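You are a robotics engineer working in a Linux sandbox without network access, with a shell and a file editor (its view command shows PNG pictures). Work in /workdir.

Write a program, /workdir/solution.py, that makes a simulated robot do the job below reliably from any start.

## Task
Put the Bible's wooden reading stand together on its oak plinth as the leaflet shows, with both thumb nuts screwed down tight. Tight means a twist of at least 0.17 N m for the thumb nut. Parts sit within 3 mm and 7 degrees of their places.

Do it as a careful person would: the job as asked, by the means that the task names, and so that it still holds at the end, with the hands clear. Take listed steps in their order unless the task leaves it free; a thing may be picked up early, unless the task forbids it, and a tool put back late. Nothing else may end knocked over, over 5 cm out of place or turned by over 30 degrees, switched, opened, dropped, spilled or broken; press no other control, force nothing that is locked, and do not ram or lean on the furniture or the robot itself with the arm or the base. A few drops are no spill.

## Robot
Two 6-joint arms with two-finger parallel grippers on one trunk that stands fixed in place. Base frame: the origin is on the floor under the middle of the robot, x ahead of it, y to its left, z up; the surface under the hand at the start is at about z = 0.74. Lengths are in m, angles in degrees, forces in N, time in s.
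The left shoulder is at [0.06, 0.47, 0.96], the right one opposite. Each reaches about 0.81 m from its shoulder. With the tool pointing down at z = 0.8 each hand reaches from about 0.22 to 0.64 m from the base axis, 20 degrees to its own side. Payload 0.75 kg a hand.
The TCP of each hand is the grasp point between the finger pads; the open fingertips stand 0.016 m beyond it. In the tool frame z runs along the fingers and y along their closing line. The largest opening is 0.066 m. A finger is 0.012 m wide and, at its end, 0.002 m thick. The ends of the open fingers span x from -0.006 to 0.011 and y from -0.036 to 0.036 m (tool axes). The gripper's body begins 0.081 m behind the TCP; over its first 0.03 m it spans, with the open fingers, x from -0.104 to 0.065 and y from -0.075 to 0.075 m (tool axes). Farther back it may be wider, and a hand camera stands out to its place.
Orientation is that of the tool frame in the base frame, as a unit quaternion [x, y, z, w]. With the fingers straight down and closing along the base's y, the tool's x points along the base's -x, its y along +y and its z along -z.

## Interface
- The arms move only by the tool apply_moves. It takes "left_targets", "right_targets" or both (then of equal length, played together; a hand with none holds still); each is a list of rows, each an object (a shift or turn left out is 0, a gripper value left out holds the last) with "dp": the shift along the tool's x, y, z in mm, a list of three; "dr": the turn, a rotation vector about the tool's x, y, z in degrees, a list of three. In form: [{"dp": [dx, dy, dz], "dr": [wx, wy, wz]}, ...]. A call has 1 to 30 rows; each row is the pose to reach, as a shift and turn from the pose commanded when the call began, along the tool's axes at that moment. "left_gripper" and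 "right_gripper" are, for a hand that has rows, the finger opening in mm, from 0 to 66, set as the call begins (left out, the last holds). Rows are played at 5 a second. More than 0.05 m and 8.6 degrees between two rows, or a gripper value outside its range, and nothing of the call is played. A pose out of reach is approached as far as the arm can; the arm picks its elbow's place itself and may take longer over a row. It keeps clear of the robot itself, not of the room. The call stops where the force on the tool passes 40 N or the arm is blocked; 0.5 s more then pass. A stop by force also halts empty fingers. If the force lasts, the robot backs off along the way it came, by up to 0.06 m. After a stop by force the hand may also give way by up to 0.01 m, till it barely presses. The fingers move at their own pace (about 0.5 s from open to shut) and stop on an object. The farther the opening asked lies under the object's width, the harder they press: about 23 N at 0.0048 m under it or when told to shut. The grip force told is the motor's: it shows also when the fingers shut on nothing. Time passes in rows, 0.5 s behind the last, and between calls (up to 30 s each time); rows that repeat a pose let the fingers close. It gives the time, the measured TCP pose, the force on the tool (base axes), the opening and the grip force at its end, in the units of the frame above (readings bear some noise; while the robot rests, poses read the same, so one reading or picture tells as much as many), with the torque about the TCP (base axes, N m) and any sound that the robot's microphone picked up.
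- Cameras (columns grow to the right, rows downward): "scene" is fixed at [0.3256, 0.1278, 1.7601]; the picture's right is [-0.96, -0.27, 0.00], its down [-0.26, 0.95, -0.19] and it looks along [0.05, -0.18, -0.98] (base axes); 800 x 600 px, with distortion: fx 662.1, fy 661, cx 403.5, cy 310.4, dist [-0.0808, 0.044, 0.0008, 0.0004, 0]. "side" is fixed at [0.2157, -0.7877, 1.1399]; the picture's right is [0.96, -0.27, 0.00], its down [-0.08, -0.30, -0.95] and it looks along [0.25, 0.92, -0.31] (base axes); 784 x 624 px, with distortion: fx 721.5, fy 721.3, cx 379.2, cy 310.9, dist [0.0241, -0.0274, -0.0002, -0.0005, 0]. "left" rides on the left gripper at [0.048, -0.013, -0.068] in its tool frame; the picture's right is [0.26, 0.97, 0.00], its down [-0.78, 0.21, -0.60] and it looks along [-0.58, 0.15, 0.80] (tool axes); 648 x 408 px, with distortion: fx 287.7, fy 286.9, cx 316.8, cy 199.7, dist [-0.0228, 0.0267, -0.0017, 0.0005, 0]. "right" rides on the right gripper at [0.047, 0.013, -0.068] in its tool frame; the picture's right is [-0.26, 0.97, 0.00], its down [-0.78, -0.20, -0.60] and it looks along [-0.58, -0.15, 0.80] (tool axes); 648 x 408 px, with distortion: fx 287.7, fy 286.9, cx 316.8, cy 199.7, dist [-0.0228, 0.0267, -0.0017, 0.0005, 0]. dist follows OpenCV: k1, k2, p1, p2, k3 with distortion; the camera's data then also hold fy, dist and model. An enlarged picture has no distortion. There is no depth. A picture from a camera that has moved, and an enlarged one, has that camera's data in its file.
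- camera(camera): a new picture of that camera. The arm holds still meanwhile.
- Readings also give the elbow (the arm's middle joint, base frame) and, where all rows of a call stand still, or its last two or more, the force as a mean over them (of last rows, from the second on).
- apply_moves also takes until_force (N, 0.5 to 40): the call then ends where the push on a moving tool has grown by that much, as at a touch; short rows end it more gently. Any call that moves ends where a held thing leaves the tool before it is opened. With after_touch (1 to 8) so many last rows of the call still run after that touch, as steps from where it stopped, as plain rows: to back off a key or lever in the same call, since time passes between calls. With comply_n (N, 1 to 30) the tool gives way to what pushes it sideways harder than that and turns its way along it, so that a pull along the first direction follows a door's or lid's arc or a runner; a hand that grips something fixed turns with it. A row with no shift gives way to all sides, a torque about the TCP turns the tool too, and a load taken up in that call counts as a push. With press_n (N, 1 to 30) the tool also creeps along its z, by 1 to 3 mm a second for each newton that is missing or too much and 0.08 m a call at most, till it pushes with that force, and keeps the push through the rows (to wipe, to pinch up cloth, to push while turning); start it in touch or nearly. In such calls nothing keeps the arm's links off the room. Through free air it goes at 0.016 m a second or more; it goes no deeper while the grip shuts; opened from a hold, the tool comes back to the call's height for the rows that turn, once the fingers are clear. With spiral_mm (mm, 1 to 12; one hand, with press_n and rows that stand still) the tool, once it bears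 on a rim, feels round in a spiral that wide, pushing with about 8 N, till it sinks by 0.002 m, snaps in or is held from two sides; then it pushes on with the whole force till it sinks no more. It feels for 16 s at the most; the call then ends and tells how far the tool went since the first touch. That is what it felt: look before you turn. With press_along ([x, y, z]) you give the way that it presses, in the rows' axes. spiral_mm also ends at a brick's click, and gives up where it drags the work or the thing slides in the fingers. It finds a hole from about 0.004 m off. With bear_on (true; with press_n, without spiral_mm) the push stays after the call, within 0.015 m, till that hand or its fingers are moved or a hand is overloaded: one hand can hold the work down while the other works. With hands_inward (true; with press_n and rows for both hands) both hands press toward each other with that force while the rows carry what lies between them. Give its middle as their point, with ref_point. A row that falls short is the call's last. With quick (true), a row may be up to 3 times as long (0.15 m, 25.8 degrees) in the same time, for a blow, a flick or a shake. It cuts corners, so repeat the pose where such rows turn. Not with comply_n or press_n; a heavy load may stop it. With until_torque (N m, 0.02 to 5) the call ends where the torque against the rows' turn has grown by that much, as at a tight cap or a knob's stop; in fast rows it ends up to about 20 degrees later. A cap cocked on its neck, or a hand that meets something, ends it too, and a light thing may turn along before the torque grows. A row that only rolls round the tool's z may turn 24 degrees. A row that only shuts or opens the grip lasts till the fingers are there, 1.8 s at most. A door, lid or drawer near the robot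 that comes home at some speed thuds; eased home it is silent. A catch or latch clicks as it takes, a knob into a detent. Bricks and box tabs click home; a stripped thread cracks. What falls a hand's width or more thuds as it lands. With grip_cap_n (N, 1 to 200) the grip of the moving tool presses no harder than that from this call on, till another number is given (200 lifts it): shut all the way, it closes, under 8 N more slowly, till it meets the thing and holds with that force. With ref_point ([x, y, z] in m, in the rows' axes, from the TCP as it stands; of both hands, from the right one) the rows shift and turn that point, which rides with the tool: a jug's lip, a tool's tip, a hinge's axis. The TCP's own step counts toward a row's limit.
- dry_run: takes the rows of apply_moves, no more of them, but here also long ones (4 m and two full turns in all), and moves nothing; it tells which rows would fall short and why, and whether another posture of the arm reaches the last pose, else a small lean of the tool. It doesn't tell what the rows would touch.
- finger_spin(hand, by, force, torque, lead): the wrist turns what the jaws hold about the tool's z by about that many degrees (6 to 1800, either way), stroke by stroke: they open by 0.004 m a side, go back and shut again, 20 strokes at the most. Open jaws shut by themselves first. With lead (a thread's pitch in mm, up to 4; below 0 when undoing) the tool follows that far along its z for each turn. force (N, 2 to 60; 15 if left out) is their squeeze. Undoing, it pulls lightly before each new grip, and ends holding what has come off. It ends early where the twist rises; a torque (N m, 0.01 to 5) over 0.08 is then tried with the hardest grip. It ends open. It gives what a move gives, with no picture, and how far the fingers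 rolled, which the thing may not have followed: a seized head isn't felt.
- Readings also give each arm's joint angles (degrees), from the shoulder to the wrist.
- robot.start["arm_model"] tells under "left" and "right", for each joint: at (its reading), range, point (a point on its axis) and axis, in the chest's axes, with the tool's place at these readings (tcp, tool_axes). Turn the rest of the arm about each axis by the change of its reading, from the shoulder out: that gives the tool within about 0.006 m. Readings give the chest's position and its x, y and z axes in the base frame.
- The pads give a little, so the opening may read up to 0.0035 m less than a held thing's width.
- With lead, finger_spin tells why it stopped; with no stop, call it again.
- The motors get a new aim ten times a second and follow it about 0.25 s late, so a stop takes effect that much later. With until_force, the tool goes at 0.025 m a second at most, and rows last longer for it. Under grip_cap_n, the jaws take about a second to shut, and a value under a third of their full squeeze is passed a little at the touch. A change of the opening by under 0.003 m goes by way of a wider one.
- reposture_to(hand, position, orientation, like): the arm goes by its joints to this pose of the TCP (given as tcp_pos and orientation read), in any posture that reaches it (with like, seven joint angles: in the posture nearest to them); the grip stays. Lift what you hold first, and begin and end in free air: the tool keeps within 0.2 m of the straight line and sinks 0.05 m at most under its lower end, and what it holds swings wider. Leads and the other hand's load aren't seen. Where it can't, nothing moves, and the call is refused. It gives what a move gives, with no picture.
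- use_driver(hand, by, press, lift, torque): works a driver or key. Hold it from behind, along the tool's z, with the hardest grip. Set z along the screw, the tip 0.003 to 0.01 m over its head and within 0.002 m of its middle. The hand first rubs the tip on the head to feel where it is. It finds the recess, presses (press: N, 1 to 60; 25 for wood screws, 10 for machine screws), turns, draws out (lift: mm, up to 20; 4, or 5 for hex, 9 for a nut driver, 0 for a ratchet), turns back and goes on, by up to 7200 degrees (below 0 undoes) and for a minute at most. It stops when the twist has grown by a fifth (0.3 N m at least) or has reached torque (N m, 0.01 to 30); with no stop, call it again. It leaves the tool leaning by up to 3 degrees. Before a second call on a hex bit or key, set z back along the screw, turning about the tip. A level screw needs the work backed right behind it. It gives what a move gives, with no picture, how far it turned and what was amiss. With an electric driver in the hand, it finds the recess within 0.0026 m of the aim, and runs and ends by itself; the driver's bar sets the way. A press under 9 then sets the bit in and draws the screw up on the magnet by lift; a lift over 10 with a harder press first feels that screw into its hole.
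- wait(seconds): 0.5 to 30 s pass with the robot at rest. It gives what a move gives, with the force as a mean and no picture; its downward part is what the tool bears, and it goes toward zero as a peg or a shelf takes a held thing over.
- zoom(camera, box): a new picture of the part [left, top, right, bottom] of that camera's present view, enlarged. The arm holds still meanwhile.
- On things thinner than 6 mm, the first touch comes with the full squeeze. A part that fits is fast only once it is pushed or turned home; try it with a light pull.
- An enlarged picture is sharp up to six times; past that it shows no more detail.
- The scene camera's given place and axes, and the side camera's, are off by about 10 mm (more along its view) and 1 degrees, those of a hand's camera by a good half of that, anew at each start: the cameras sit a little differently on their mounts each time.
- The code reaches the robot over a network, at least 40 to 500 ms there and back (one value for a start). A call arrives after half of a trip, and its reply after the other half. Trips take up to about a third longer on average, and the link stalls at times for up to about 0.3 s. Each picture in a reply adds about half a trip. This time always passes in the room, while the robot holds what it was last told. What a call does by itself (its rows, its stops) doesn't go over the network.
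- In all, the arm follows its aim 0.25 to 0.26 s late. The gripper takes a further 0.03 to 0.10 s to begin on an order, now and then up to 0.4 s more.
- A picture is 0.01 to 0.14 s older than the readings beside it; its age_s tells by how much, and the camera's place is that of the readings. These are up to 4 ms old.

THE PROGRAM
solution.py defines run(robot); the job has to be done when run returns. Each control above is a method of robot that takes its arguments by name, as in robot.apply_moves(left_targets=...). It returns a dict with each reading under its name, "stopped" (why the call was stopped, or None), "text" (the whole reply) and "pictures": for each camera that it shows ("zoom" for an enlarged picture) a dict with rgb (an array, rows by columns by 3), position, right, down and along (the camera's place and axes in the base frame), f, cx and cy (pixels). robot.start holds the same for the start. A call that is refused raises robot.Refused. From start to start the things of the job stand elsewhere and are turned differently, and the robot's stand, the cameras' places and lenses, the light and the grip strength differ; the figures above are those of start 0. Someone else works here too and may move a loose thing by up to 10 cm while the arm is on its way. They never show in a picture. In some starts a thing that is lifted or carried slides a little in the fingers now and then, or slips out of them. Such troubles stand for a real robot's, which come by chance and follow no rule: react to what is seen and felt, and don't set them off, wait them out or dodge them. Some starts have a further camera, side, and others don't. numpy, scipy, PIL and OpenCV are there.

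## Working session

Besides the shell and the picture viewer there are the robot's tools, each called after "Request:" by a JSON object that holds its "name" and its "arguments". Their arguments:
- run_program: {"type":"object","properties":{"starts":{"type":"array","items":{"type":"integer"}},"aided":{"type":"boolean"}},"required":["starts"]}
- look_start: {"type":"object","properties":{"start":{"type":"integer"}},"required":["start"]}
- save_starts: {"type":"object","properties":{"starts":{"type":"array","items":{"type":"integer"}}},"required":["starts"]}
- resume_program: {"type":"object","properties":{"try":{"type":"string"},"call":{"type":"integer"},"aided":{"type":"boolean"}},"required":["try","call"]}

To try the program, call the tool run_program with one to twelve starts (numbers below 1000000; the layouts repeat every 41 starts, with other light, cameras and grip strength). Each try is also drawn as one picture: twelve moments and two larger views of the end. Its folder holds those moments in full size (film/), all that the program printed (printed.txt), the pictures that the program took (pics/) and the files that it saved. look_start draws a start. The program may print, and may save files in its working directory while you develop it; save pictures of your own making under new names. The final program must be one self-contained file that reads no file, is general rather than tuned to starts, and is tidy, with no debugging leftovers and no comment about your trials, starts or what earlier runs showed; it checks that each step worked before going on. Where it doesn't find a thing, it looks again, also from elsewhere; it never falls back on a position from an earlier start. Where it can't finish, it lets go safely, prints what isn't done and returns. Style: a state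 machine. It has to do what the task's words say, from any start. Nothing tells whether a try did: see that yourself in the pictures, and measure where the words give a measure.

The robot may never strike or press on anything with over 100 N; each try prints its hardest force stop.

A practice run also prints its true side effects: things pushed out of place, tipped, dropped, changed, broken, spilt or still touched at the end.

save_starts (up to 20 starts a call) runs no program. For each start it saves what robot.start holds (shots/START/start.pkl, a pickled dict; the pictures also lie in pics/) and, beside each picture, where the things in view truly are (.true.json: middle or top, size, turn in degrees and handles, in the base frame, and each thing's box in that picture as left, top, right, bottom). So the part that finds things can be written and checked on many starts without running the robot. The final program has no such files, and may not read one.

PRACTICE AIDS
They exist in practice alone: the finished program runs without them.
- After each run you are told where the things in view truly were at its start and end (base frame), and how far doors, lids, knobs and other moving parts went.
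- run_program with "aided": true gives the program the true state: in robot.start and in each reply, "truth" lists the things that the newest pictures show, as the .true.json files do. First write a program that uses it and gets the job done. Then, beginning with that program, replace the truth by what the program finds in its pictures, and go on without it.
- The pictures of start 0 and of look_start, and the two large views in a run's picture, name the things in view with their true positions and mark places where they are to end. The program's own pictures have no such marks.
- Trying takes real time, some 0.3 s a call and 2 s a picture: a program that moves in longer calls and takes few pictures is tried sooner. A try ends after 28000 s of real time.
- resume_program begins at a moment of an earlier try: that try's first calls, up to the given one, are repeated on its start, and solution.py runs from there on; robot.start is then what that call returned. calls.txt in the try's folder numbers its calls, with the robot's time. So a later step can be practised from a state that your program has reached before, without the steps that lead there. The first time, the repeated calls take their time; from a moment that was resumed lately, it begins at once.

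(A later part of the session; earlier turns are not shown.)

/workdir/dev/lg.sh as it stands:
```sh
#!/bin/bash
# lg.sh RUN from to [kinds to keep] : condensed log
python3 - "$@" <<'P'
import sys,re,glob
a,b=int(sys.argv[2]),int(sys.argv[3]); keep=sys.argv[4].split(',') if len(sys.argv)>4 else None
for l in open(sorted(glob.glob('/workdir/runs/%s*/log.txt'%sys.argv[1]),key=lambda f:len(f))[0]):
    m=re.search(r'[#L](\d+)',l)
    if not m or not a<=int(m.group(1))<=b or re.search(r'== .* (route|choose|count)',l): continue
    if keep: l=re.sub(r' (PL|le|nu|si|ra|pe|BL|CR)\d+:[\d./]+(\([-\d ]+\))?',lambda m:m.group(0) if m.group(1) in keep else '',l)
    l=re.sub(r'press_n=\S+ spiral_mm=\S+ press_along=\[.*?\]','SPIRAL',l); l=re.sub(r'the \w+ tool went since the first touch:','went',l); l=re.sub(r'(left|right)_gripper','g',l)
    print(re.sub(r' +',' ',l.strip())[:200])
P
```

```bash
cd /workdir; cat src/i_moves.py src/j_job.py
```

```text
# ------------------------------------------------------------------- moves

class Trouble(Exception):
    """A step did not come out as it should."""


class Hands:
    """The moves of the job, each guided by the hand's camera and checked."""

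    def __init__(self, world):
        self.world = world

    def gripped(self, arm):
        """Whether the fingers have shut on something of the width that their grasp is meant for."""
        return -5 * MM < arm.opening - arm.grasp.width < 3.5 * MM

    def expect(self, arm, stopped=None):
        load = self.world.load(arm)
        if load and arm.opening < 3 * MM:
            raise Trouble(f"the {load.kind.name} has left the {arm.name} hand")
        if stopped:
            raise Trouble(f"the {arm.name} arm was {stopped}")

    def move(self, arm, pose, pace=0.5, **options):
        self.expect(arm, arm.move(pose, pace, **options))

    def see(self, arm, thing, above=False, again=False):
        """Looks at a thing. One that has been seen just before may now be out of sight, but not gainsaid."""
        self.world.look(arm, thing, above)
        shown = any(each.shown for each in [thing] + self.world.riders(thing))
        if not (shown or thing.carrier is arm or (again and not thing.gainsaid)):
            raise Trouble(f"the {arm.name} camera does not show the {thing.kind.name} where it should be")

    def travel(self, arm, target, opening=None, stay_up=False):
        """Goes to a pose: up till there is room, across, and down."""
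        world, load = self.world, self.world.load(arm)
        room = Room(world, hands=[world.other(arm)])
        points = hand_points(max(arm.opening, opening or 0))
        if load:
            points = np.vstack([points, carry(load.local, load.shape.skin(8 * MM))])

        def above(pose):
            heights = [raised(pose, height) for height in np.arange(0, 0.3, 0.01)]
            return next((each for each in heights if room.roomy(each, points)), pose)

        rise, end = above(arm.pose), above(target)
        first, last = arm.joints_for(rise), arm.joints_for(end)
        count = 2 + int(np.abs(last - first)[:5].max() / (1.5 * DEG) + abs(last - first)[5] / (8 * DEG))
        crossing, up = np.linspace(first, last, count), np.array([0, -1, 0, 0, 1, 0]) * DEG
        lifts = np.array([next((lift for lift in range(30) if room.gap(carry(arm.pose_at(joints + lift * up), points), ROOMY)
                                > 0.8 * ROOMY), 30) for joints in crossing])
        offsets = np.abs(np.subtract.outer(np.arange(count), np.arange(count)))
        lifts = (lifts - np.maximum(offsets - 3, 0)).max(1)
        if apart(arm.pose, arm.pose_at(first + lifts[0] * up))[0] > 5 * MM:
            self.expect(arm, arm.follow(arm.straight(rise) + [first + lifts[0] * up], 0.6))
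        self.expect(arm, arm.follow(crossing + np.outer(lifts, up), 0.8 if load else 1.0, opening=opening))
        if apart(arm.pose, target)[0] > 8 * MM and not stay_up:
            self.move(arm, target, 0.6)

    def retire(self, arm):
        """Takes an empty hand out of the way and out of sight; one with a load only rises clear."""
        if self.world.load(arm):
            self.travel(arm, arm.pose, stay_up=True)
        elif apart(arm.pose, arm.rest)[0] > 0.03:
            self.travel(arm, arm.rest)

    def home_in(self, arm, pose, tolerance, tries=3):
        """Repeats the aim at a pose till the soft joints have come that near to it."""
        for _ in range(tries):
            if length(arm.pose[:3, 3] - pose[:3, 3]) < tolerance:
                break
            self.expect(arm, arm.play([arm.joints_for(pose)] * 2))

    def approach(self, thing, hold, distance=0.06):
        """Brings the open hand in front of a hold on a thing, and looks at it."""
        self.travel(hold.arm, backed(thing.pose @ hold.way @ hold.grasp.pose, distance), hold.grasp.opening)
        self.see(hold.arm, thing)

    def close_on(self, thing, hold):
        """Goes in to a hold on a thing and shuts the hand; gives the thing's pose in the hand."""
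        arm, tool = hold.arm, hold.way @ hold.grasp.pose
        self.move(arm, backed(thing.pose @ tool, 0.022), 0.4)
        self.see(arm, thing, again=True)
        self.move(arm, backed(thing.pose @ tool, 0.008), 0.4)
        for back in (0.004, 0.001):
            self.expect(arm, arm.play([arm.joints_for(backed(thing.pose @ tool, back))] * 2))
        self.home_in(arm, thing.pose @ tool, 1.8 * MM, 2)
        if apart(arm.pose, thing.pose @ tool)[0] > 5 * MM:
            raise Trouble(f"the {arm.name} hand does not get to the {thing.kind.name}")
        arm.grasp = hold.grasp
        arm.grip(0)
        if not self.gripped(arm):
            raise Trouble(f"the {arm.name} hand has not got the {thing.kind.name}")
        off = inverse(thing.pose @ tool) @ arm.pose
        return inverse(hold.grasp.pose @ frame(turn(turn_vector(off[:3, :3]) * EY), off[:3, 3] * (1, 0, 1)))

    def ease(self, arm):
        """Takes the push off whatever the hand bears on."""
        arm.play([arm.joints] * 2, 0)

    def let_go(self, arm, back=0.05):
        self.ease(arm)
        arm.grip(arm.grasp.opening)
        arm.grasp = None
        self.move(arm, backed(arm.pose, back), 0.3)

    def pick(self, thing, hold):
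        local = self.close_on(thing, hold)
        thing.carrier, thing.local, thing.freedom = hold.arm, local, IN_HAND
        self.move(hold.arm, raised(hold.arm.pose, thing.kind.entry + 0.015), 0.2)
        self.see(hold.arm, thing)

    def hand_over(self, thing, pose, taker):
        giver = thing.carrier
        self.travel(giver, pose @ inverse(thing.local))
        self.see(giver, thing)
        self.approach(thing, taker, 0.08)
        local = self.close_on(thing, taker)
        thing.carrier, thing.local = taker.arm, local
        self.let_go(giver, 0.09)
        taker.arm.grip(0)
        self.expect(taker.arm)
        self.retire(giver)
        self.see(taker.arm, thing)

    def lower(self, thing, goal, heights, learn=0.0):
        """Leads a held part through these heights over its goal; tells at what height it ended."""
        arm = thing.carrier
        path = [arm.joints_for(raised(goal, height) @ inverse(thing.local)) for height in heights]
        self.expect(arm, arm.play(path + path[-1:], learn))
        return thing.pose[2, 3] - goal[2, 3]

    def lay_down(self, thing, goal):
        arm = thing.carrier
        self.travel(arm, raised(goal, 0.02) @ inverse(thing.local))
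        self.see(arm, thing)
        self.lower(thing, goal, (0.012, 0.008), 0.6)
        for height in np.arange(4, -12, -3) * MM:
            if self.lower(thing, goal, [height]) > height + 3 * MM:
                break
        flat = flat_pose(*thing.pose[:2, 3], goal[2, 3], heading((thing.pose @ inverse(goal))[:3, 0]))
        thing.carrier, thing.local, thing.freedom = None, flat @ frame(goal[:3, :3]), ON_TABLE
        self.let_go(arm)
        self.see(arm, thing)

    def insert(self, thing, plinth, seat):
        """Puts a held part down into its seat on the plinth, and tries anew where it does not go in."""
        arm, entry = thing.carrier, thing.kind.entry
        self.travel(arm, raised(plinth.pose @ seat, entry + 0.02) @ inverse(thing.local))
        self.see(arm, plinth, thing.kind.seen_from_above)
        asides = [(2.5, 0), (-2.5, 0)] if thing.kind is rail_kind else [(1.2, 0), (-0.6, 1), (-0.6, -1)]
        for aside in np.array([(0, 0), (0, 0), *asides]) * MM:
            self.move(arm, raised(plinth.pose @ seat, entry + 0.009) @ inverse(thing.local), 0.3)
            self.see(arm, plinth, thing.kind.seen_from_above, again=True)
            goal = plinth.pose @ shift(*aside) @ seat
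            for height in (6, 4.5, 3, 2.5, 2, 2):
                self.lower(thing, goal, [entry + height * MM], 0.6)
                if height <= 3 and length(thing.pose[:2, 3] - goal[:2, 3]) < 0.7 * MM:
                    break
            if self.sink(thing, goal):
                self.world.find_in_hand(arm, self.world.hand_view(arm))
                if misfit(thing, shift(*(thing.pose - goal)[:2, 3]) @ goal) < 1.6:
                    return
            self.move(arm, raised(arm.pose, goal[2, 3] + entry + 0.009 - thing.pose[2, 3]), 0.25)
        raise Trouble(f"the {thing.kind.name} does not go into its place")

    def sink(self, thing, goal):
        """Lowers a part from just over its seat; tells whether it went in.

        Where it lands on the rim, it is felt in. Not so a rail, as the loose sides would only sway along.
        """
        kind = thing.kind
        for top in np.arange(kind.entry + 2 * MM, 0, -7 * MM):
            bottom = max(top - 7 * MM, -2.5 * MM)
            height = self.lower(thing, goal, np.linspace(top, bottom, 4)[1:])
            if kind is rail_kind and height > bottom + 6.5 * MM:
                return False
            if kind not in (nut_kind, rail_kind) and height > max(bottom + 3 * MM, kind.home):
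                self.lower(thing, goal, [height - MM])
                thing.carrier.feel_in(7, 3.5)
                self.expect(thing.carrier)
                return thing.pose[2, 3] - goal[2, 3] < kind.home
        return self.lower(thing, goal, (-3 * MM, -4.5 * MM)) < kind.home

    def slide(self, plinth, hold, poses):
        """Pinches the plinth's end and draws it over the table through these poses."""
        arm, tool = hold.arm, hold.way @ hold.grasp.pose
        self.approach(plinth, hold)
        self.close_on(plinth, hold)
        height = arm.pose[2, 3]
        for pose in poses:
            target = pose @ tool
            target[2, 3] = height
            start, count = arm.pose, 1 + int(apart(arm.pose, target)[0] / 0.05)
            for k in range(count):
                before = arm.pose
                self.move(arm, between(start, target, (k + 1) / count), 0.25)
                plinth.put(shift(*(arm.pose - before)[:2, 3]) @ plinth.pose)
                self.see(arm, plinth, above=True)
        self.let_go(arm)
        self.see(arm, plinth, above=True)

    def screw(self, arm, nut, seat):
        """Turns a nut that sits on its stud down stroke by stroke; gives the twist that it ends with."""
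        grasp, plinth = nut_kind.grasps[0], nut.carrier
        start, end = 165 * DEG * arm.side, -165 * DEG * arm.side
        nut.local, twist = raised(seat, max(0.0, nut.local[2, 3] - seat[2, 3])), 0.0
        for stroke in range(12):
            self.expect(arm, arm.roll(start))
            if stroke % 2 == 0:
                self.see(arm, nut)
            height = max(0.0, nut.local[2, 3] - seat[2, 3])
            centred = frame(DOWN, (plinth.pose @ raised(seat, height) @ grasp.pose)[:3, 3])
            joints = np.r_[arm.joints_for(centred)[:5], start]
            for _ in range(3):
                if apart(arm.pose, arm.pose_at(joints))[0] > 1.5 * MM:
                    self.expect(arm, arm.play([joints] * 2))
            arm.grasp = grasp
            arm.grip(0)
            if not self.gripped(arm):
                raise Trouble("the fingers do not find the thumb nut")
            if arm.roll(end, 0.9 * MM, (23 if height > 4 * MM else 12) * DEG, until_torque=0.16):
                twist = max(twist, self.tighten(arm, end))
            nut.local = raised(nut.local, -min(0.9 * MM, height))
            arm.grip(0.036)
            if twist > TIGHT:
                break
        self.let_go(arm, 0.03)
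        return twist

    def tighten(self, arm, end):
        """Turns on in small steps till the twist is ample or the pads slip; gives the most that it reached."""
        readings, peak = [0.0], 0.0
        while peak < AMPLE and len(readings) < 26 and abs(arm.joints[5]) < abs(end) + 8 * DEG:
            arm.roll(arm.command[5] - arm.side * (3 if readings[-1] < 0.05 else 1.2) * DEG)
            readings.append(arm.twist)
            peak = max(peak, np.mean(readings[-2:]))
        return peak - WRIST_FRICTION


# Twists in N m: what the job asks with a margin, the reading to stop at, and the wrist's own share in it.
TIGHT, AMPLE, WRIST_FRICTION = 0.21, 0.37, 0.06


def misfit(thing, goal):
    """How far a part is from its goal, with 1 for 3 mm or 5 degrees."""
    off, middle = inverse(goal) @ thing.pose, thing.shape.skin().mean(0)
    axis = {nut_kind: EZ, peg_kind: EZ, rail_kind: EX}.get(thing.kind)
    if axis is None:
        angle = min(apart(way, off)[1] for way in thing.kind.alike)
    else:
        cosine = axis @ off[:3, :3] @ axis
        angle = np.arccos(np.clip(abs(cosine) if thing.kind is rail_kind else cosine, -1, 1))
    return max(length(carry(off, middle) - middle) / (3 * MM), angle / (5 * DEG))


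# ------------------------------------------------------- the state machine

TRIES = 7
# Where the hands look from (side, x, y): always at the start, and also when something is missing.
LOOKOUTS = [(1, 0.36, 0.2), (1, 0.36, 0.52), (-1, 0.36, -0.15), (-1, 0.3, -0.42)]
MORE_LOOKOUTS = [(-1, 0.23, -0.12), (1, 0.23, 0.15), (1, 0.47, 0.2), (-1, 0.47, -0.2), (-1, 0.23, -0.35)]
ON_STUD = ((0.5, 0.5, 3), (1, 1, 0))
LET_GO = ((1.3, 1.3, 1.3), (1.5, 1.5, 1.5))
SEATED = ((0.6, 0.6, 0.6), (0.6, 0.6, 0.4))


class Job:
    """Each state is a method that does one thing and gives the next state."""

    def __init__(self, robot):
        self.world = World(robot)
        self.hands = Hands(self.world)
        self.seated = {}
        self.step = self.part = self.goal = self.plan = self.spot = self.way = None
        self.keep_free = np.zeros(MAP_SIZE, bool)
        self.troubles = self.picks = self.inspections = 0
        self.reason = None

    def run(self, state):
        while state:
            try:
                state = state()
            except (Trouble, self.world.robot.Refused) as trouble:
                print("Trouble:", trouble)
                self.troubles, self.reason = self.troubles + 1, trouble
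                state = [*[self.recover] * TRIES, self.give_up, self.withdraw, self.report][self.troubles]

    @property
    def plinth(self):
        if self.world.missing(plinth_kind):
            raise Trouble("the plinth is not to be found")
        return self.world.all(plinth_kind)[0]

    def wake(self):
        for arm in self.world.arms:
            arm.follow([arm.joints_for(raised(arm.pose, max(0, 1.03 - arm.pose[2, 3]))), arm.joints_for(arm.rest)])
        return self.survey

    def survey(self):
        world = self.world
        Finder(world, world.scene_view()).take_stock()
        anchors = world.all(plinth_kind) + world.all(block_kind)
        if anchors:
            world.calibrate_scene(anchors)
        views = [(world.scene, world.hiding())] + [self.look_out(*place) for place in LOOKOUTS]
        views += [self.look_out(*place) for place in MORE_LOOKOUTS if any(map(world.missing, NEEDED))]
        for view, hiding in views:
            world.clutter.carve(view, world.things, hiding)
        return self.make_way

    def look_out(self, side, x, y):
        """Looks for what is missing with a hand's camera; gives the view and what hid things in it."""
        world = self.world
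        arm = world.left if side > 0 else world.right
        self.hands.retire(world.other(arm))
        self.hands.travel(arm, frame(DOWN, (x, y, 1.0)))
        if arm.mat is None and not world.calibrate(arm):
            print(f"The {arm.name} camera's place on its mount is taken as told.")
        for radius in (70, 24):
            world.look(arm, radius=radius)
        Finder(world, world.view, arm).take_stock()
        return world.view, world.hiding(arm)

    def make_way(self):
        """Plans the plinth's way into reach, and has the loose parts that lie on it moved aside."""
        world = self.world
        if stretch(world.right, self.plinth.pose) < 0.555:
            self.keep_free = footprint(self.plinth.points(), 0.03)
            return self.choose
        self.way = way_of_plinth(world)
        if not self.way:
            raise Trouble("there is no free way for the plinth")
        self.keep_free, self.goal = self.way[2], None
        in_way = [thing for thing in world.things if thing.kind not in HOLDERS and (
            thing.held or (thing.carrier is None and self.keep_free[cells(thing.points())].any()))]
        self.part = max(in_way, default=None, key=lambda thing: (
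            thing.held, len(first_holds(world, thing)) > 0, thing.pose[0, 3]))
        return self.route if self.part else self.slide

    def slide(self):
        self.hands.retire(self.world.left)
        self.hands.slide(self.plinth, *self.way[:2])
        self.progress()
        return self.make_way

    def choose(self):
        """Takes the leaflet's next step and the part for it."""
        self.step = next((k for k in range(len(STEPS)) if k not in self.seated), None)
        if self.step is None:
            return self.inspect
        kind, seat = STEPS[self.step]
        parts = [thing for thing in self.world.all(kind) if thing not in self.seated.values()]
        there = next((thing for thing in parts if not thing.held and min(
            misfit(thing, self.plinth.pose @ place) for each, place in plinth_kind.seats
            if each is kind and apart(place, seat)[0] < 0.01) < 1.3), None)
        held = next((thing for thing in self.world.things if thing.held), None)
        if held and (there or held.kind is not kind or self.troubles == 3):
            self.part, self.goal = held, None
        elif not parts:
            self.world.decoys.clear()
            raise Trouble(f"the {kind.name} is not to be found")
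        elif there:
            self.part = there
            there.attach(self.plinth, ON_STUD if kind is nut_kind else SEATED)
            return self.screw if kind is nut_kind else self.check
        else:
            self.goal = raised(seat, NUT_TRAVEL) if kind is nut_kind else seat
            self.part = held or min(parts, key=self.effort)
        return self.route

    def effort(self, part):
        distance = apart(part.pose, self.plinth.pose @ self.goal)[0]
        return min((hold.cost for hold in first_holds(self.world, part)), default=100) + 10 * distance

    def route(self):
        """Decides what is next for the part: into a hand, into the other, onto the table or into its seat."""
        world, part = self.world, self.part
        starts = first_holds(world, part)
        if not starts:
            raise Trouble(f"no hand can get at the {part.kind.name}")
        plan = spot = None
        if self.goal is not None:
            upright = part.kind is ledge_kind or (part.kind is nut_kind and part.pose[2, 2] > 0.3)
            plan = Router(world, part, self.plinth.pose @ self.goal).plan(starts, 0 if upright else 2)
        if not plan and part.held and self.plan and self.plan.hold.grasp is part.carrier.grasp:
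            plan, spot = self.plan, self.spot
        if not plan:
            plan, spot = resting_place(world, part, starts, self.keep_free)
        if not plan:
            raise Trouble(f"there is no way on for the {part.kind.name}")
        self.plan, self.spot = plan, spot
        if not part.held:
            return self.approach
        return self.hand_over if self.plan.taker else self.insert if self.spot is None else self.lay_down

    def approach(self):
        world, part, arm = self.world, self.part, self.plan.hold.arm
        planned = part.pose
        self.hands.retire(world.other(arm))
        self.hands.approach(part, self.plan.hold)
        if part.kind is nut_kind and not Finder(world, world.view, arm).prove(part):
            raise Trouble("what seemed to be a thumb nut is none")
        part.proved = True
        distance, angle = apart(planned, part.pose)
        return self.pick if distance < 8 * MM and angle < 8 * DEG else self.route

    def pick(self):
        self.picks += 1
        if self.picks > 3 * TRIES:
            raise Trouble(f"the {self.part.kind.name} gets no nearer to its place")
        self.hands.pick(self.part, self.plan.hold)
        return self.route

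    def hand_over(self):
        self.hands.hand_over(self.part, self.plan.pose, self.plan.taker)
        return self.route

    def lay_down(self):
        self.hands.lay_down(self.part, self.spot @ self.plan.pose)
        return self.make_way

    def insert(self):
        part, arm = self.part, self.part.carrier
        self.hands.insert(part, self.plinth, self.goal @ self.plan.pose)
        part.attach(self.plinth, ON_STUD if part.kind is nut_kind else LET_GO)
        part.local = self.goal @ self.plan.pose
        if part.kind is nut_kind:
            self.hands.ease(arm)
            arm.grip(0.036)
            arm.grasp = None
            return self.screw
        self.hands.let_go(arm)
        self.hands.see(arm, part, above=True)
        return self.check

    def screw(self):
        world, nut = self.world, self.part
        tool = frame(DOWN, nut.pose[:3, 3] + nut_kind.grasps[0].pose[:3, 3])
        arm = min(world.arms, key=lambda arm: length(arm.shoulder - tool[:3, 3]))
        if length(arm.pose[:3, 3] - tool[:3, 3]) > 0.01 or arm.pose[2, 2] > -np.cos(5 * DEG):
            self.hands.retire(world.other(arm))
            self.hands.travel(arm, raised(tool, 0.03), 0.04)
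            self.hands.see(arm, nut)
            self.hands.move(arm, frame(DOWN, nut.pose[:3, 3] + nut_kind.grasps[0].pose[:3, 3]), 0.3)
        twist = self.hands.screw(arm, nut, STEPS[self.step][1])
        self.hands.see(arm, nut)
        if twist < TIGHT:
            raise Trouble(f"the thumb nut takes a twist of only {twist:.2f} N m")
        print(f"The thumb nut is tight at {twist:.2f} N m.")
        return self.check

    def check(self):
        part, seat = self.part, STEPS[self.step][1]
        if misfit(part, self.plinth.pose @ seat) > 1.3:
            raise Trouble(f"the {part.kind.name} does not sit in its place")
        part.freedom, self.seated[self.step] = SEATED, part
        self.progress()
        return self.choose

    def progress(self):
        self.troubles = self.picks = 0

    def inspect(self):
        """Takes the hands away and looks at the whole stand from above."""
        for arm in self.world.arms:
            self.hands.retire(arm)
        self.world.scene_view()
        self.world.look(None, self.plinth)
        gone = next(filter(self.is_gone, self.seated.values()), None)
        if gone and self.inspections < 3:
            self.inspections += 1
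            raise Trouble(f"the {gone.kind.name} has left its place")
        self.seated = {k: part for k, part in self.seated.items() if not self.is_gone(part)}
        return self.report

    def is_gone(self, part):
        """Whether the last look has shown that a part is not where it was."""
        if part not in self.seated.values():
            return part.seen > 12 and not part.shown
        screwed = part.kind in (ledge_kind, nut_kind) and 1 in self.seated
        return not screwed and part.seen > 12 and (part.support < 0.33 or part.colour < 0.25)

    def recover(self):
        """Lets go of all but a part that is still in the hand, and gets the hands clear."""
        world, self.plan = self.world, None
        for arm in world.arms:
            if world.load(arm) and arm.opening < 3 * MM:
                world.forget(world.load(arm))
        for arm in sorted(world.arms, key=lambda arm: world.load(arm) is not None):
            if arm.grasp and not world.load(arm):
                self.hands.let_go(arm)
            self.hands.retire(arm)
            if world.load(arm):
                world.find_in_hand(arm, world.hand_view(arm))
        if self.part and not self.part.held and self.part not in self.seated.values():
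            world.forget(self.part)
            world.decoys += [self.part] * (self.part.kind is nut_kind and not self.part.proved)
        return self.search

    def search(self):
        """Checks the place of each thing from above, and finds those that are gone, if need be by the hands' cameras."""
        world = self.world
        finder = Finder(world, world.scene_view())
        for thing in [thing for thing in world.things if thing.carrier is None]:
            if not world.look(None, thing) and thing.seen > 12 and thing.kind in HOLDERS and finder.follow(thing):
                world.look(None, thing)
            for each in [thing] + world.riders(thing):
                if self.is_gone(each) and each.kind not in HOLDERS:
                    world.forget(each)
        finder.take_stock()
        for side, x, y in LOOKOUTS + MORE_LOOKOUTS:
            if any(map(world.missing, NEEDED)) and not world.load(world.left if side > 0 else world.right):
                self.look_out(side, x, y)
        self.seated = {k: part for k, part in self.seated.items() if part in world.things}
        return self.make_way

    def give_up(self):
        """Lays down what is still held, and takes the hands away."""
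        self.recover()
        for arm in self.world.arms:
            part = self.world.load(arm)
            if part:
                plan, spot = resting_place(self.world, part, first_holds(self.world, part), np.zeros(MAP_SIZE, bool))
                if plan:
                    self.hands.lay_down(part, spot @ plan.pose)
        return self.withdraw

    def withdraw(self):
        for arm in self.world.arms:
            self.hands.retire(arm)
        return self.report

    def report(self):
        undone = [STEPS[k][0].name for k in range(len(STEPS)) if k not in self.seated]
        print(f"Not done: {', '.join(undone)} ({self.reason})." if undone else "The reading stand is together.")


def run(robot):
    job = Job(robot)
    job.run(job.wake)
```

```bash
cd /workdir; cat dev/aid.py; cat dev/rl.py dev/t16.py dev/ck.py dev/m.py dev/ed.py; ls runs | tail -12; ls dev
```

```text
from lib import *
import time,gzip,io,traceback
KINDS=[plinth_kind,ledge_kind,nut_kind,side_kind,rail_kind,peg_kind,block_kind,cradle_kind]
SHAPES=[k.shape for k in KINDS]+[PALM,LINK]
TN={plinth_kind:'oak plinth'}
AB={plinth_kind:'PL',ledge_kind:'le',nut_kind:'nu',side_kind:'si',rail_kind:'ra',peg_kind:'pe',block_kind:'BL',cradle_kind:'CR'}
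SHOTS=[]; LOG=[None]; PICS=[True]
def log(*a):
    if LOG[0] is None: LOG[0]=open('log.txt','a')
    print(*a,file=LOG[0],flush=True)
class Counted:
    def __init__(s,robot,n=0): s.r=robot; s.n=n; s.start=robot.start; s.Refused=robot.Refused; s.truth=robot.start.get('truth'); s.t=robot.start.get('time_s',0)
    def __getattr__(s,k):
        f=getattr(s.r,k)
        def g(**a):
            s.n+=1
            try: r=f(**a)
            except s.Refused as e: log('   #%d REFUSED'%s.n,k,e); raise
            if r.get('truth'): s.truth=r['truth']
            if k in('camera','zoom'): SHOTS.append(r['pictures'])
            s.t=r.get('time_s',s.t)
            if k not in('camera','zoom'):
                h=[x for x in('left','right') if x+'_targets' in a or a.get('hand')==x]
                extra=[l for l in r['text'].split('\n') if not l.startswith(('left_','right_','chest','time_s','truth')) and l.strip() and 'allow a turn' not in l and 'stops so far' not in l]
                o=' '.join('%s %s F%s o%.1f'%(x[0],(np.array(r[x+'_tcp_pos'])/MM).round(1),np.round(r[x+'_wrist_force']).astype(int),r[x+'_opening']/MM)+(' tz%.2f'%r[x+'_wrist_torque'][2]) for x in h)
                log('   #%d %.0fs'%(s.n,s.t),'n%d'%len(a.get(h[0]+'_targets',[])) if h else '',o,*['%s=%s'%(q,np.round(v,2)) for q,v in a.items() if not q.endswith('targets') and q!='hand'],' | '.join(extra).replace('; the commanded pose is now the measured one','')[:260])
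            return r
        return g
def mid(kind):
    p=np.vstack([s[-1] for s in kind.shape.solids]); return (p.min(0)+p.max(0))/2
def true_of(w,t):
    c=carry(t.pose,mid(t.kind)); T=[x for x in (w.robot.truth or []) if x['name']==TN.get(t.kind,t.kind.name)]
    if T:
        x=min(T,key=lambda x:length(c-x['centre'])); return x,(c-x['centre'])/MM
    return None,None
def tell(w,t):
    o='%s%d:%.2f/%.1f'%(AB[t.kind],t.seen,t.support,t.colour); x,d=true_of(w,t)
    if x: o+='(%.0f %.0f %.0f)'%tuple(d)
    return o
_look=World.look
def look(w,arm,target=None,*a,**k):
    SHOTS.clear(); before=dumps(w,(w,arm,target,a,k),True) if PICS[0] else None
    t0=time.time(); r=_look(w,arm,target,*a,**k); n=w.robot.n
    if PICS[0]: pickle.dump((before,[{c:dict(p,rgb=cv2.imencode('.png',p['rgb'],[16,1])[1]) for c,p in x.items()} for x in SHOTS],w.robot.truth),open('K%04d.pk'%n,'wb'))
    if PICS[0]:
        for i,s in enumerate(w.sights): cv2.imwrite('L%04d%s.jpg'%(n,'' if i==0 else 'z'),overlay(*s,S=1.5 if i==0 else 1.2),[1,80])
    log('  L%d'%n,arm.name[0] if arm else 'S','ok' if r else 'NO','%.1fs'%(time.time()-t0),' '.join(tell(w,t) for t in w.things if t.seen>5 or t is target),*['HOLD '+desc(inverse(t.local)) for t in w.things if t.carrier is arm and arm])
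    return r
World.look=look
_match=World.match
def match(w,arm,views,*a):
    global fit
    _fit=fit.__globals__['fit']
    def spy(sights,*b): w.sights=sights; return _fit(sights,*b)
    fit.__globals__['fit']=spy
    try: return _match(w,arm,views,*a)
    finally: _fit.__globals__['fit']=_fit
World.match=match
def dumps(w,what,slim=False):
    class P(pickle.Pickler):
        def persistent_id(s,o):
            if o is w.robot: return 'robot'
            if isinstance(o,Shape): return 's%d'%SHAPES.index(o) if o in SHAPES else None
            if isinstance(o,Kind): return 'k%d'%KINDS.index(o)
            if isinstance(o,np.ndarray) and o.ndim>=2 and o.shape[:2] in((600,800),(408,648)): return 'none'
            if isinstance(o,dict) and 'pictures' in o and o['pictures']: return 'empty'
            if slim and isinstance(o,Clutter): return 'none'
    sights=w.__dict__.pop('sights',None); f=io.BytesIO(); P(f).dump(what); w.sights=sights
    return gzip.compress(f.getvalue(),1)
def loads(robot,data):
    class U(pickle.Unpickler):
        def persistent_load(s,k): return robot if k=='robot' else None if k in('none','empty') else (SHAPES if k[0]=='s' else KINDS)[int(k[1:])]
        def find_class(s,m,n): return KeyError if n=='Refused' else super().find_class(m,n)
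    return U(io.BytesIO(gzip.decompress(data))).load()
def save(job,name,state): open(name+'.ck','wb').write(dumps(job.world,(job,job.world.robot.n,state)))
def relook(run,n,go=True):
    before,shots,tr=pickle.load(open(sorted(glob.glob('/workdir/runs/%s*/K%04d.pk'%(run,n)))[0],'rb'))
    class R:
        Refused=KeyError; truth=tr
        def camera(s,**k): return {'pictures':{c:dict(p,rgb=cv2.imdecode(p['rgb'],1)) for c,p in shots.pop(0).items()}}
        zoom=camera
    r=R(); r.n=n; w,arm,target,a,k=loads(r,before); PICS[0]=False; LOG[0]=sys.stdout
    if go: w.look(arm,target,*a,**k)
    return w,arm,target
def restore(robot,f):
    robot=Counted(robot)
    job,robot.n,state=loads(robot,open(glob.glob('/workdir/runs/%s*/c%04d*.ck'%(f[0],f[1]))[0],'rb').read())
    fresh=Job(robot)
    for a,b in((job,fresh),(job.world,fresh.world),(job.hands,fresh.hands),*zip(job.world.arms,fresh.world.arms)):
        for k,v in b.__dict__.items(): a.__dict__.setdefault(k,v)
    for arm in job.world.arms:
        if arm.reply is None: arm.reply=robot.start
        if arm.name+'_tcp_pos' in robot.start and length(arm.read[:3,3]-robot.start[arm.name+'_tcp_pos'])>.006: print('ARM DIFFERS'); arm.take(robot.start); arm.forget_command()
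    return job,state
def hd(h):
    return '%s[%s t%d c%.1f]'%(h.arm.name[0],' '.join('%d'%x for x in carry(h.grasp.pose,(.0035,0,.008))/MM),np.degrees(np.arccos(-h.grasp.pose[2,2])),h.cost)
class Halt(BaseException): pass
def instrument(job,until,most):
    count=[0]; T0=time.time()
    def wrap_state(name):
        f=getattr(Job,name)
        def g(self):
            w=self.world; n=w.robot.n
            if name not in('route','choose','check','report') and not glob.glob('c%04d*'%n): save(self,'c%04d_%s'%(n,name),name)
            o='== #%d %.0fs/%.0fs %s %s'%(n,w.robot.t,time.time()-T0,name,AB[self.part.kind] if self.part else '')
            if name=='approach': o+=' '+hd(self.plan.hold)
            if name=='hand_over': o+=' '+hd(self.plan.taker)+' at '+desc(self.plan.pose)
            log(o); count[0]+=1
            if until(self,name) or count[0]>most: print('HALT',o); raise Halt
            try: return f(self)
            except (Trouble,w.robot.Refused) as e: log('!! #%d TROUBLE'%w.robot.n,e); print('#%d %s:'%(w.robot.n,name),end=' '); raise
        g.__name__=name; setattr(Job,name,g)
    for name in STATES:
        if hasattr(Job,name): wrap_state(name)
STATES='withdraw approach wake survey make_way slide choose route pick hand_over lay_down insert screw check inspect recover give_up report reseat search'.split()
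def main(robot,resume=None,skip=(),until=lambda job,name:False,most=400,state=None,pics=True):
    PICS[0]=pics
    if resume: job,st=restore(robot,resume)
    else: job,st=Job(Counted(robot)),'wake'
    for k in skip: job.seated[k]=Thing(STEPS[k][0],np.eye(4))
    instrument(job,until,most)
    try: job.run(getattr(job,state or st))
    except Halt: pass
    return job
def err(arm,T): d=difference(arm.pose,T); return '%s %s F%s o%.1f'%((d[:3]/MM).round(1),(d[3:]/DEG).round(1),arm.reply[arm.name+'_wrist_force'],arm.opening/MM)
_sink=Hands.sink
def sink(self,thing,goal):
    a=(thing.pose-goal)[:3,3]/MM; r=_sink(self,thing,goal); log('  SINK #%d'%self.world.robot.n,AB[thing.kind],r,a.round(1),((thing.pose-goal)[:3,3]/MM).round(1)); return r
Hands.sink=sink
from aid import *
ims=[]
for n in sys.argv[2:]:
    w,arm,t=relook(sys.argv[1],int(n))
    for s in w.sights: ims.append(cv2.resize(tint(*s,S=1.2),(780,491)))
cv2.imwrite('/tmp/m.png',grid(ims,2))
from aid import *
run,n=sys.argv[1],int(sys.argv[2])
w,arm,t=relook(run,n)
for th in w.things:
    if th.seen>12:
        x,d=true_of(w,th)
        print(AB[th.kind],desc(th.pose),'yaw %.1f'%(heading(th.pose[:3,0])/DEG),x and (x['yaw'],x['tilt'],x['centre']),d)
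print(desc(w.scene_error),w.scene_known,w.sights[-1][0].pose[:3,3])
im=overlay(*w.sights[-1],S=3.2,crop=False)
if len(sys.argv)>3:
    x0,y0,x1,y1=[int(float(v)*im.shape[1]/780) for v in sys.argv[3:7]]; im=im[y0:y1,x0:x1]
cv2.imwrite('/tmp/m.png',im)
from t14 import *
from aid import loads,desc,hd,tell
def ck(run,n):
    f=sorted(glob.glob('/workdir/runs/%s*/c*.ck'%run)); f=[x for x in f if int(x.split('/')[-1][1:5])<=n][-1]
    class R: Refused=KeyError; truth=None
    job,n,state=loads(R(),open(f,'rb').read()); print(f); return job
import sys,cv2; sys.path.insert(0,'/workdir/dev')
from plot import grid
a=sys.argv[1:]; n=2; W=780
if a[0].startswith('-'): n=int(a.pop(0)[1:]); W=1560//n
ims=[cv2.imread(f if '.' in f else 'L%04d%s.jpg'%(int(f.rstrip('z')),'z'*f.endswith('z'))) for f in a]
ims=[cv2.resize(i,(W,W*i.shape[0]//i.shape[1]),interpolation=cv2.INTER_AREA) for i in ims]
for i,f in zip(ims,a): cv2.putText(i,f[-22:],(5,18),0,.6,(0,255,255),2)
cv2.imwrite('/tmp/m.png',grid(ims,n))
import glob
def sub(*pairs):
    """edits whichever src file holds the text; (start,end) replaces a span; failures are told, the rest goes on"""
    if len(pairs)%2: pairs=pairs[1:]
    for a,b in zip(pairs[::2],pairs[1::2]):
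        key=a[0] if isinstance(a,tuple) else a
        F={f:open(f).read() for f in glob.glob('/workdir/src/[a-z]_*.py')}
        n=sum(s.count(key) for s in F.values())
        if n!=1: print('EDIT FAILED',n,repr(key[:90])); continue
        f,s=next((f,s) for f,s in F.items() if key in s)
        if isinstance(a,tuple):
            i=s.index(key); j=s.find(a[1],i+1) if a[1] else len(s)
            if j<0: print('EDIT FAILED no end',repr(a[1])); continue
            s=s[:i]+b+s[j:]
        else: s=s.replace(a,b)
        open(f,'w').write(s)
032_start0
032_start2
032_start35
032_start37
033_start3
033_start35
034_start3
034_start35
035_start11
035_start14
035_start4
035_start5
__pycache__
aid.py
aid_old.py
batch.py
build.sh
ck.py
ed.py
exp1.py
exp10.py
exp2.py
exp3.py
exp4.py
exp5.py
exp6.py
exp7.py
exp8.py
exp9.py
fallback_033.py
go.sh
kin0.py
lay.py
lg.sh
lib.py
m.py
mot0.py
pfit.py
plot.py
py
rep.py
rl.py
shapes.py
t1.py
t10.py
t11.py
t12.py
t13.py
t14.py
t15.py
t16.py
t17.py
t2.py
t3.py
t4.py
t5.py
t6.py
t7.py
t8.py
t9.py
```

```bash
cd /workdir; dev/lg.sh 035_start5 672 740 pe,PL,le; echo; dev/lg.sh 035_start4 495 516 ra
```

```text
#672 1278s n4 l [508. 236. 794.] F[-7 7 6] o28.6 tz0.01
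L673 l ok 0.8s pe91:0.91/0.9(5 0 1)
#674 1280s n3 l [518.5 240.6 786.3] F[-7 8 6] o28.6 tz-0.09
#675 1282s n2 l [522. 242.1 785.4] F[-8 8 6] o28.6 tz0.15
#676 1283s n2 l [525.8 243. 784.1] F[-8 7 6] o28.6 tz0.29
#677 1284s n2 l [526.5 242.5 784.1] F[-6 4 6] o11.4 tz0.22 g=0.0
#678 1286s n6 l [527.1 241.2 809.3] F[11 -9 -9] o11.4 tz-0.28
L679 l ok 0.9s pe74:0.92/0.9(5 -0 1) HOLD p[-6.4 0. 30.7] r[ -0.22 122.68 -0.41]
== #679 1286s/1231s hand_over pe r[1 0 53 t35 c4.0] at p[400.1 10. 886.5] r[ 8.87 8.65 -89.53]
#680 1289s n2 l [527.2 241.1 817.3] F[ 8 -7 -10] o11.4 tz-0.28
#681 1295s n28 l [390.5 63.7 846.7] F[ 1 0 -7] o11.4 tz-0.22
#682 1298s n7 l [394.1 11.7 910.6] F[ 2 -1 -6] o11.4 tz-0.28
L683 l ok 1.2s PL121:0.88/1.0(6 0 0) pe75:0.86/0.9(7 1 2) le116:0.87/0.6(7 -0 0) HOLD p[-6.6 -0. 30.7] r[ -0.12 121.2 -0.23]
#684 1304s n19 r [391.9 -75.8 986.1] F[-9 -7 -1] o28.6 tz0.23 g=28.8
L685 r ok 1.2s PL54:0.84/1.0(7 0 0) pe10:0.84/0.9(7 2 -1) le20:0.72/0.8(7 0 0)
#686 1307s n6 r [393.7 -28.7 947.1] F[-9 -9 2] o28.6 tz0.19
L687 r ok 1.3s PL34:0.93/1.0(7 0 0) pe8:0.89/1.0(6 2 -3) le13:0.72/0.6(8 -0 0)
#688 1309s n3 r [394.7 -16.2 938.7] F[-9 -9 1] o28.6 tz0.23
#689 1311s n2 r [394.5 -12.2 937.3] F[-10 -9 0] o28.6 tz0.18
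#690 1312s n2 r [395.8 -10.9 935.3] F[-10 -9 1] o28.6 tz0.20
#691 1313s n2 r [396.1 -9.6 936. ] F[-10 -10 1] o28.6 tz0.08
#692 1315s n2 r [396.4 -9.3 936.2] F[ -9 -10 0] o11.4 tz-0.08 g=0.0
#693 1316s n2 l [397.7 9.6 916.8] F[ 8 -7 -2] o11.4 tz-0.17
#694 1318s n2 l [397.7 10.5 916.3] F[ 3 -3 -3] o28.6 tz-0.05 g=28.8
#695 1321s n11 l [394.8 73. 981.4] F[11 -8 -2] o28.6 tz0.25
#696 1322s n2 r [396.8 -8.6 935.9] F[-6 -6 0] o11.4 tz-0.03 g=0.0
#697 1327s n19 l [ 321.1 570.8 1032.7] F[9 4 1] o28.6 tz-0.02
L698 r ok 1.2s PL43:0.91/1.0(6 -0 0) pe6:0.98/0.9(6 2 -4) HOLD p[ 9.8 0.4 58.5] r[ -0.08 -145.06 0.01]
== #698 1327s/1256s insert pe
#699 1331s n10 r [ 452.5 -187.7 860.5] F[7 5 0] o11.4 tz-0.22
#700 1332s n2 r [ 452.3 -188.7 851.6] F[-1 1 3] o11.4 tz-0.10
L701 r ok 1.3s PL58:0.60/0.6(6 0 0) pe49:0.75/0.7(7 -1 -0) pe6:1.00/0.9(6 1 -5) le90:0.50/0.8(7 0 -0) HOLD p[ 9.8 0.5 58.6] r[ -0.04 -144.84 -0.17]
#702 1335s n3 r [ 451.5 -188.6 840.1] F[-3 0 3] o11.4 tz-0.11
L703 r ok 1.2s PL57:0.60/0.5(6 0 0) pe53:0.75/0.7(7 -0 -1) pe6:1.00/0.9(6 1 -6) le85:0.50/0.9(7 0 -0) HOLD p[ 9.9 0.6 58.9] r[ 0.03 -145.01 -0.45]
#704 1337s n2 r [ 452.7 -189.3 838.7] F[3 1 3] o11.4 tz0.22
#705 1339s n2 r [ 451.6 -189.6 836.1] F[4 1 4] o11.4 tz0.28
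#706 1340s n2 r [ 451.2 -190.8 833.9] F[2 1 3] o11.4 tz0.12
#707 1342s n4 r [ 451.4 -191.2 827.1] F[3 1 4] o11.4 tz0.25
#708 1343s n4 r [ 452.8 -190. 825.6] F[ 2 0 10] o11.4 tz0.26
#709 1344s n2 r [ 452.1 -190.6 825.4] F[-3 0 3] o11.4 tz-0.23
#710 1356s n2 r [ 454.9 -191.8 811.2] F[-2 0 1] o9.9 tz-0.18 SPIRAL went [0.0027, -0.002, -0.0141] | stopped in row 2 (right hand): it sank and bears again, or is held from two sides
SINK #710 pe True [-0.1 -0.1 14.3] [ 3.1 0.2 -8.1]
#712 1358s n5 r [ 453.6 -192.4 835.6] F[ 0 2 -3] o9.7 tz-0.22
#713 1360s n2 r [ 452.3 -190.2 838.6] F[11 5 0] o9.7 tz0.23
L714 r ok 1.1s PL55:0.60/0.4(6 -0 0) pe51:0.75/0.7(7 -0 -1) pe6:0.98/0.8(8 -0 -8) le73:0.49/0.8(7 -0 -1) HOLD p[ 8.5 -0. 56.1] r[ 0. -143.99 0.09]
#715 1362s n2 r [ 450.2 -190.2 834.6] F[-9 -4 4] o9.7 tz0.11
#716 1363s n2 r [ 449.8 -189.9 832.2] F[-11 -4 4] o9.7 tz0.04
#717 1365s n2 r [ 450.3 -189.6 831.7] F[-9 -3 3] o9.7 tz0.00
#718 1366s n2 r [ 451.5 -189.3 829.7] F[-10 -4 2] o9.7 tz-0.03
#719 1368s n4 r [ 452.8 -189.9 825.3] F[1 0 5] o9.7 tz0.23
#720 1369s n4 r [ 453.5 -189.3 820.5] F[ 1 -1 9] o9.7 tz0.28
#721 1370s n3 r [ 454.4 -188.9 819.8] F[-4 -5 15] o9.7 tz0.31
SINK #721 pe True [ 0.4 -0. 12.8] [3.3 1.7 3.1]
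#723 1372s n2 r [ 454.7 -189.3 819.9] F[-4 -1 6] o9.7 tz0.23
#724 1375s n2 r [ 454.9 -189.1 820.3] F[3 1 1] o28.6 tz0.18 g=28.8
#725 1377s n7 r [ 456.5 -219.1 861.5] F[11 5 -6] o28.6 tz-0.24
L727 r NO 5.6s PL373:0.71/1.0(7 0 0) pe20:0.79/0.7(7 -0 -1) pe31:0.07/0.0(13 84 0) le386:0.49/0.8(7 -0 -0)
!! #727 TROUBLE the right camera does not show the page peg where it should be
== #727 1377s/1306s recover pe
#728 1387s n18 r [ 317.1 -579.1 1030.5] F[10 -4 3] o28.6 tz-0.03
== #728 1387s/1309s search pe
L730 S ok 1.6s PL247:0.77/1.0(7 0 0) pe38:0.83/0.6(8 -0 -1) le220:0.65/0.6(7 -0 -0)
L731 S ok 1.4s
L732 S ok 1.3s
== #735 1387s/1319s make_way pe
!! #735 TROUBLE no hand can get at the page peg
== #735 1387s/1319s recover pe
== #735 1387s/1319s search pe
L737 S ok 2.1s PL248:0.80/1.0(7 0 0) pe38:0.83/0.6(8 -0 -1) le208:0.69/0.6(7 -0 -1)
L738 S ok 3.5s
L739 S ok 1.2s

L495 l ok 1.0s ra120:0.75/0.9(9 12 -2) ra51:0.34/0.7(9 11 0)
#496 789s n3 l [410.4 104.8 777.1] F[ 3 -3 4] o31.7 tz0.04
#497 790s n2 l [408.6 106.5 770.3] F[-10 10 4] o31.7 tz0.04
#498 791s n2 l [409.5 105. 767.8] F[-10 10 4] o31.7 tz0.01
#499 793s n2 l [410.2 104.3 767.9] F[-7 8 4] o14.4 tz0.05 g=0.0
#500 795s n7 l [409.2 104.1 798.4] F[-1 0 -9] o14.4 tz0.05
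L501 l ok 1.0s ra50:0.98/0.9(9 11 0) ra76:0.42/0.7(9 11 0) HOLD p[3.6 0. 5.4] r[ 0.23 179.27 -0. ]
== #501 795s/903s hand_over ra r[-30 0 -1 t0 c1.9] at p[411.4 0.7 877.4] r[-67.5 1.07 0.21]
#502 802s n27 l [422.2 6.4 878.3] F[12 -9 -8] o14.4 tz-0.32
L503 l ok 1.0s ra36:0.55/0.4(10 11 -0) ra50:0.67/0.8(10 12 1) HOLD p[3.7 0.2 4.9] r[ 0.12 178.88 -0.07]
#504 807s n18 r [383.4 -95.8 958.5] F[1 0 3] o31.7 tz0.31 g=32.0
#505 808s n4 r [382.8 -85.3 934.3] F[-10 -2 28] o31.7 tz-0.51
L506 r ok 1.2s ra146:0.92/0.7(11 12 1) ra145:0.94/0.8(9 11 0)
#507 811s n6 r [383.2 -27.3 926.8] F[-14 -6 37] o31.7 tz-0.30
L508 r ok 1.1s ra111:0.89/0.8(11 12 2) ra49:0.99/0.8(9 11 0)
#509 813s n5 r [382.1 -14.2 919.4] F[-11 -3 37] o31.7 tz0.04
#510 814s n2 r [382. -12.8 918.9] F[2 1 1] o31.7 tz-0.13 stopped in row 2 (right hand): the force on the tool passed its limit at 40 N (the readings are from after the stop)
!! #510 TROUBLE the right arm was stopped in row 2 (right hand): the force on the tool passed its limit at 40 N (the readings are from after the stop); the commanded pose is now the measured one
== #510 814s/923s recover ra
#511 816s n5 r [378.7 -15.4 973.3] F[ 0 0 -7] o31.7 tz0.16
#512 820s n21 r [ 317.9 -586.7 1021.8] F[ 9 -5 2] o31.7 tz-0.05
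#513 822s n2 r [ 315.8 -586.7 1023.2] F[ 9 -5 3] o31.7 tz-0.04
#514 823s n2 l [423.3 8.9 877. ] F[-3 2 -1] o14.4 tz-0.16
== #515 823s/928s search ra
```

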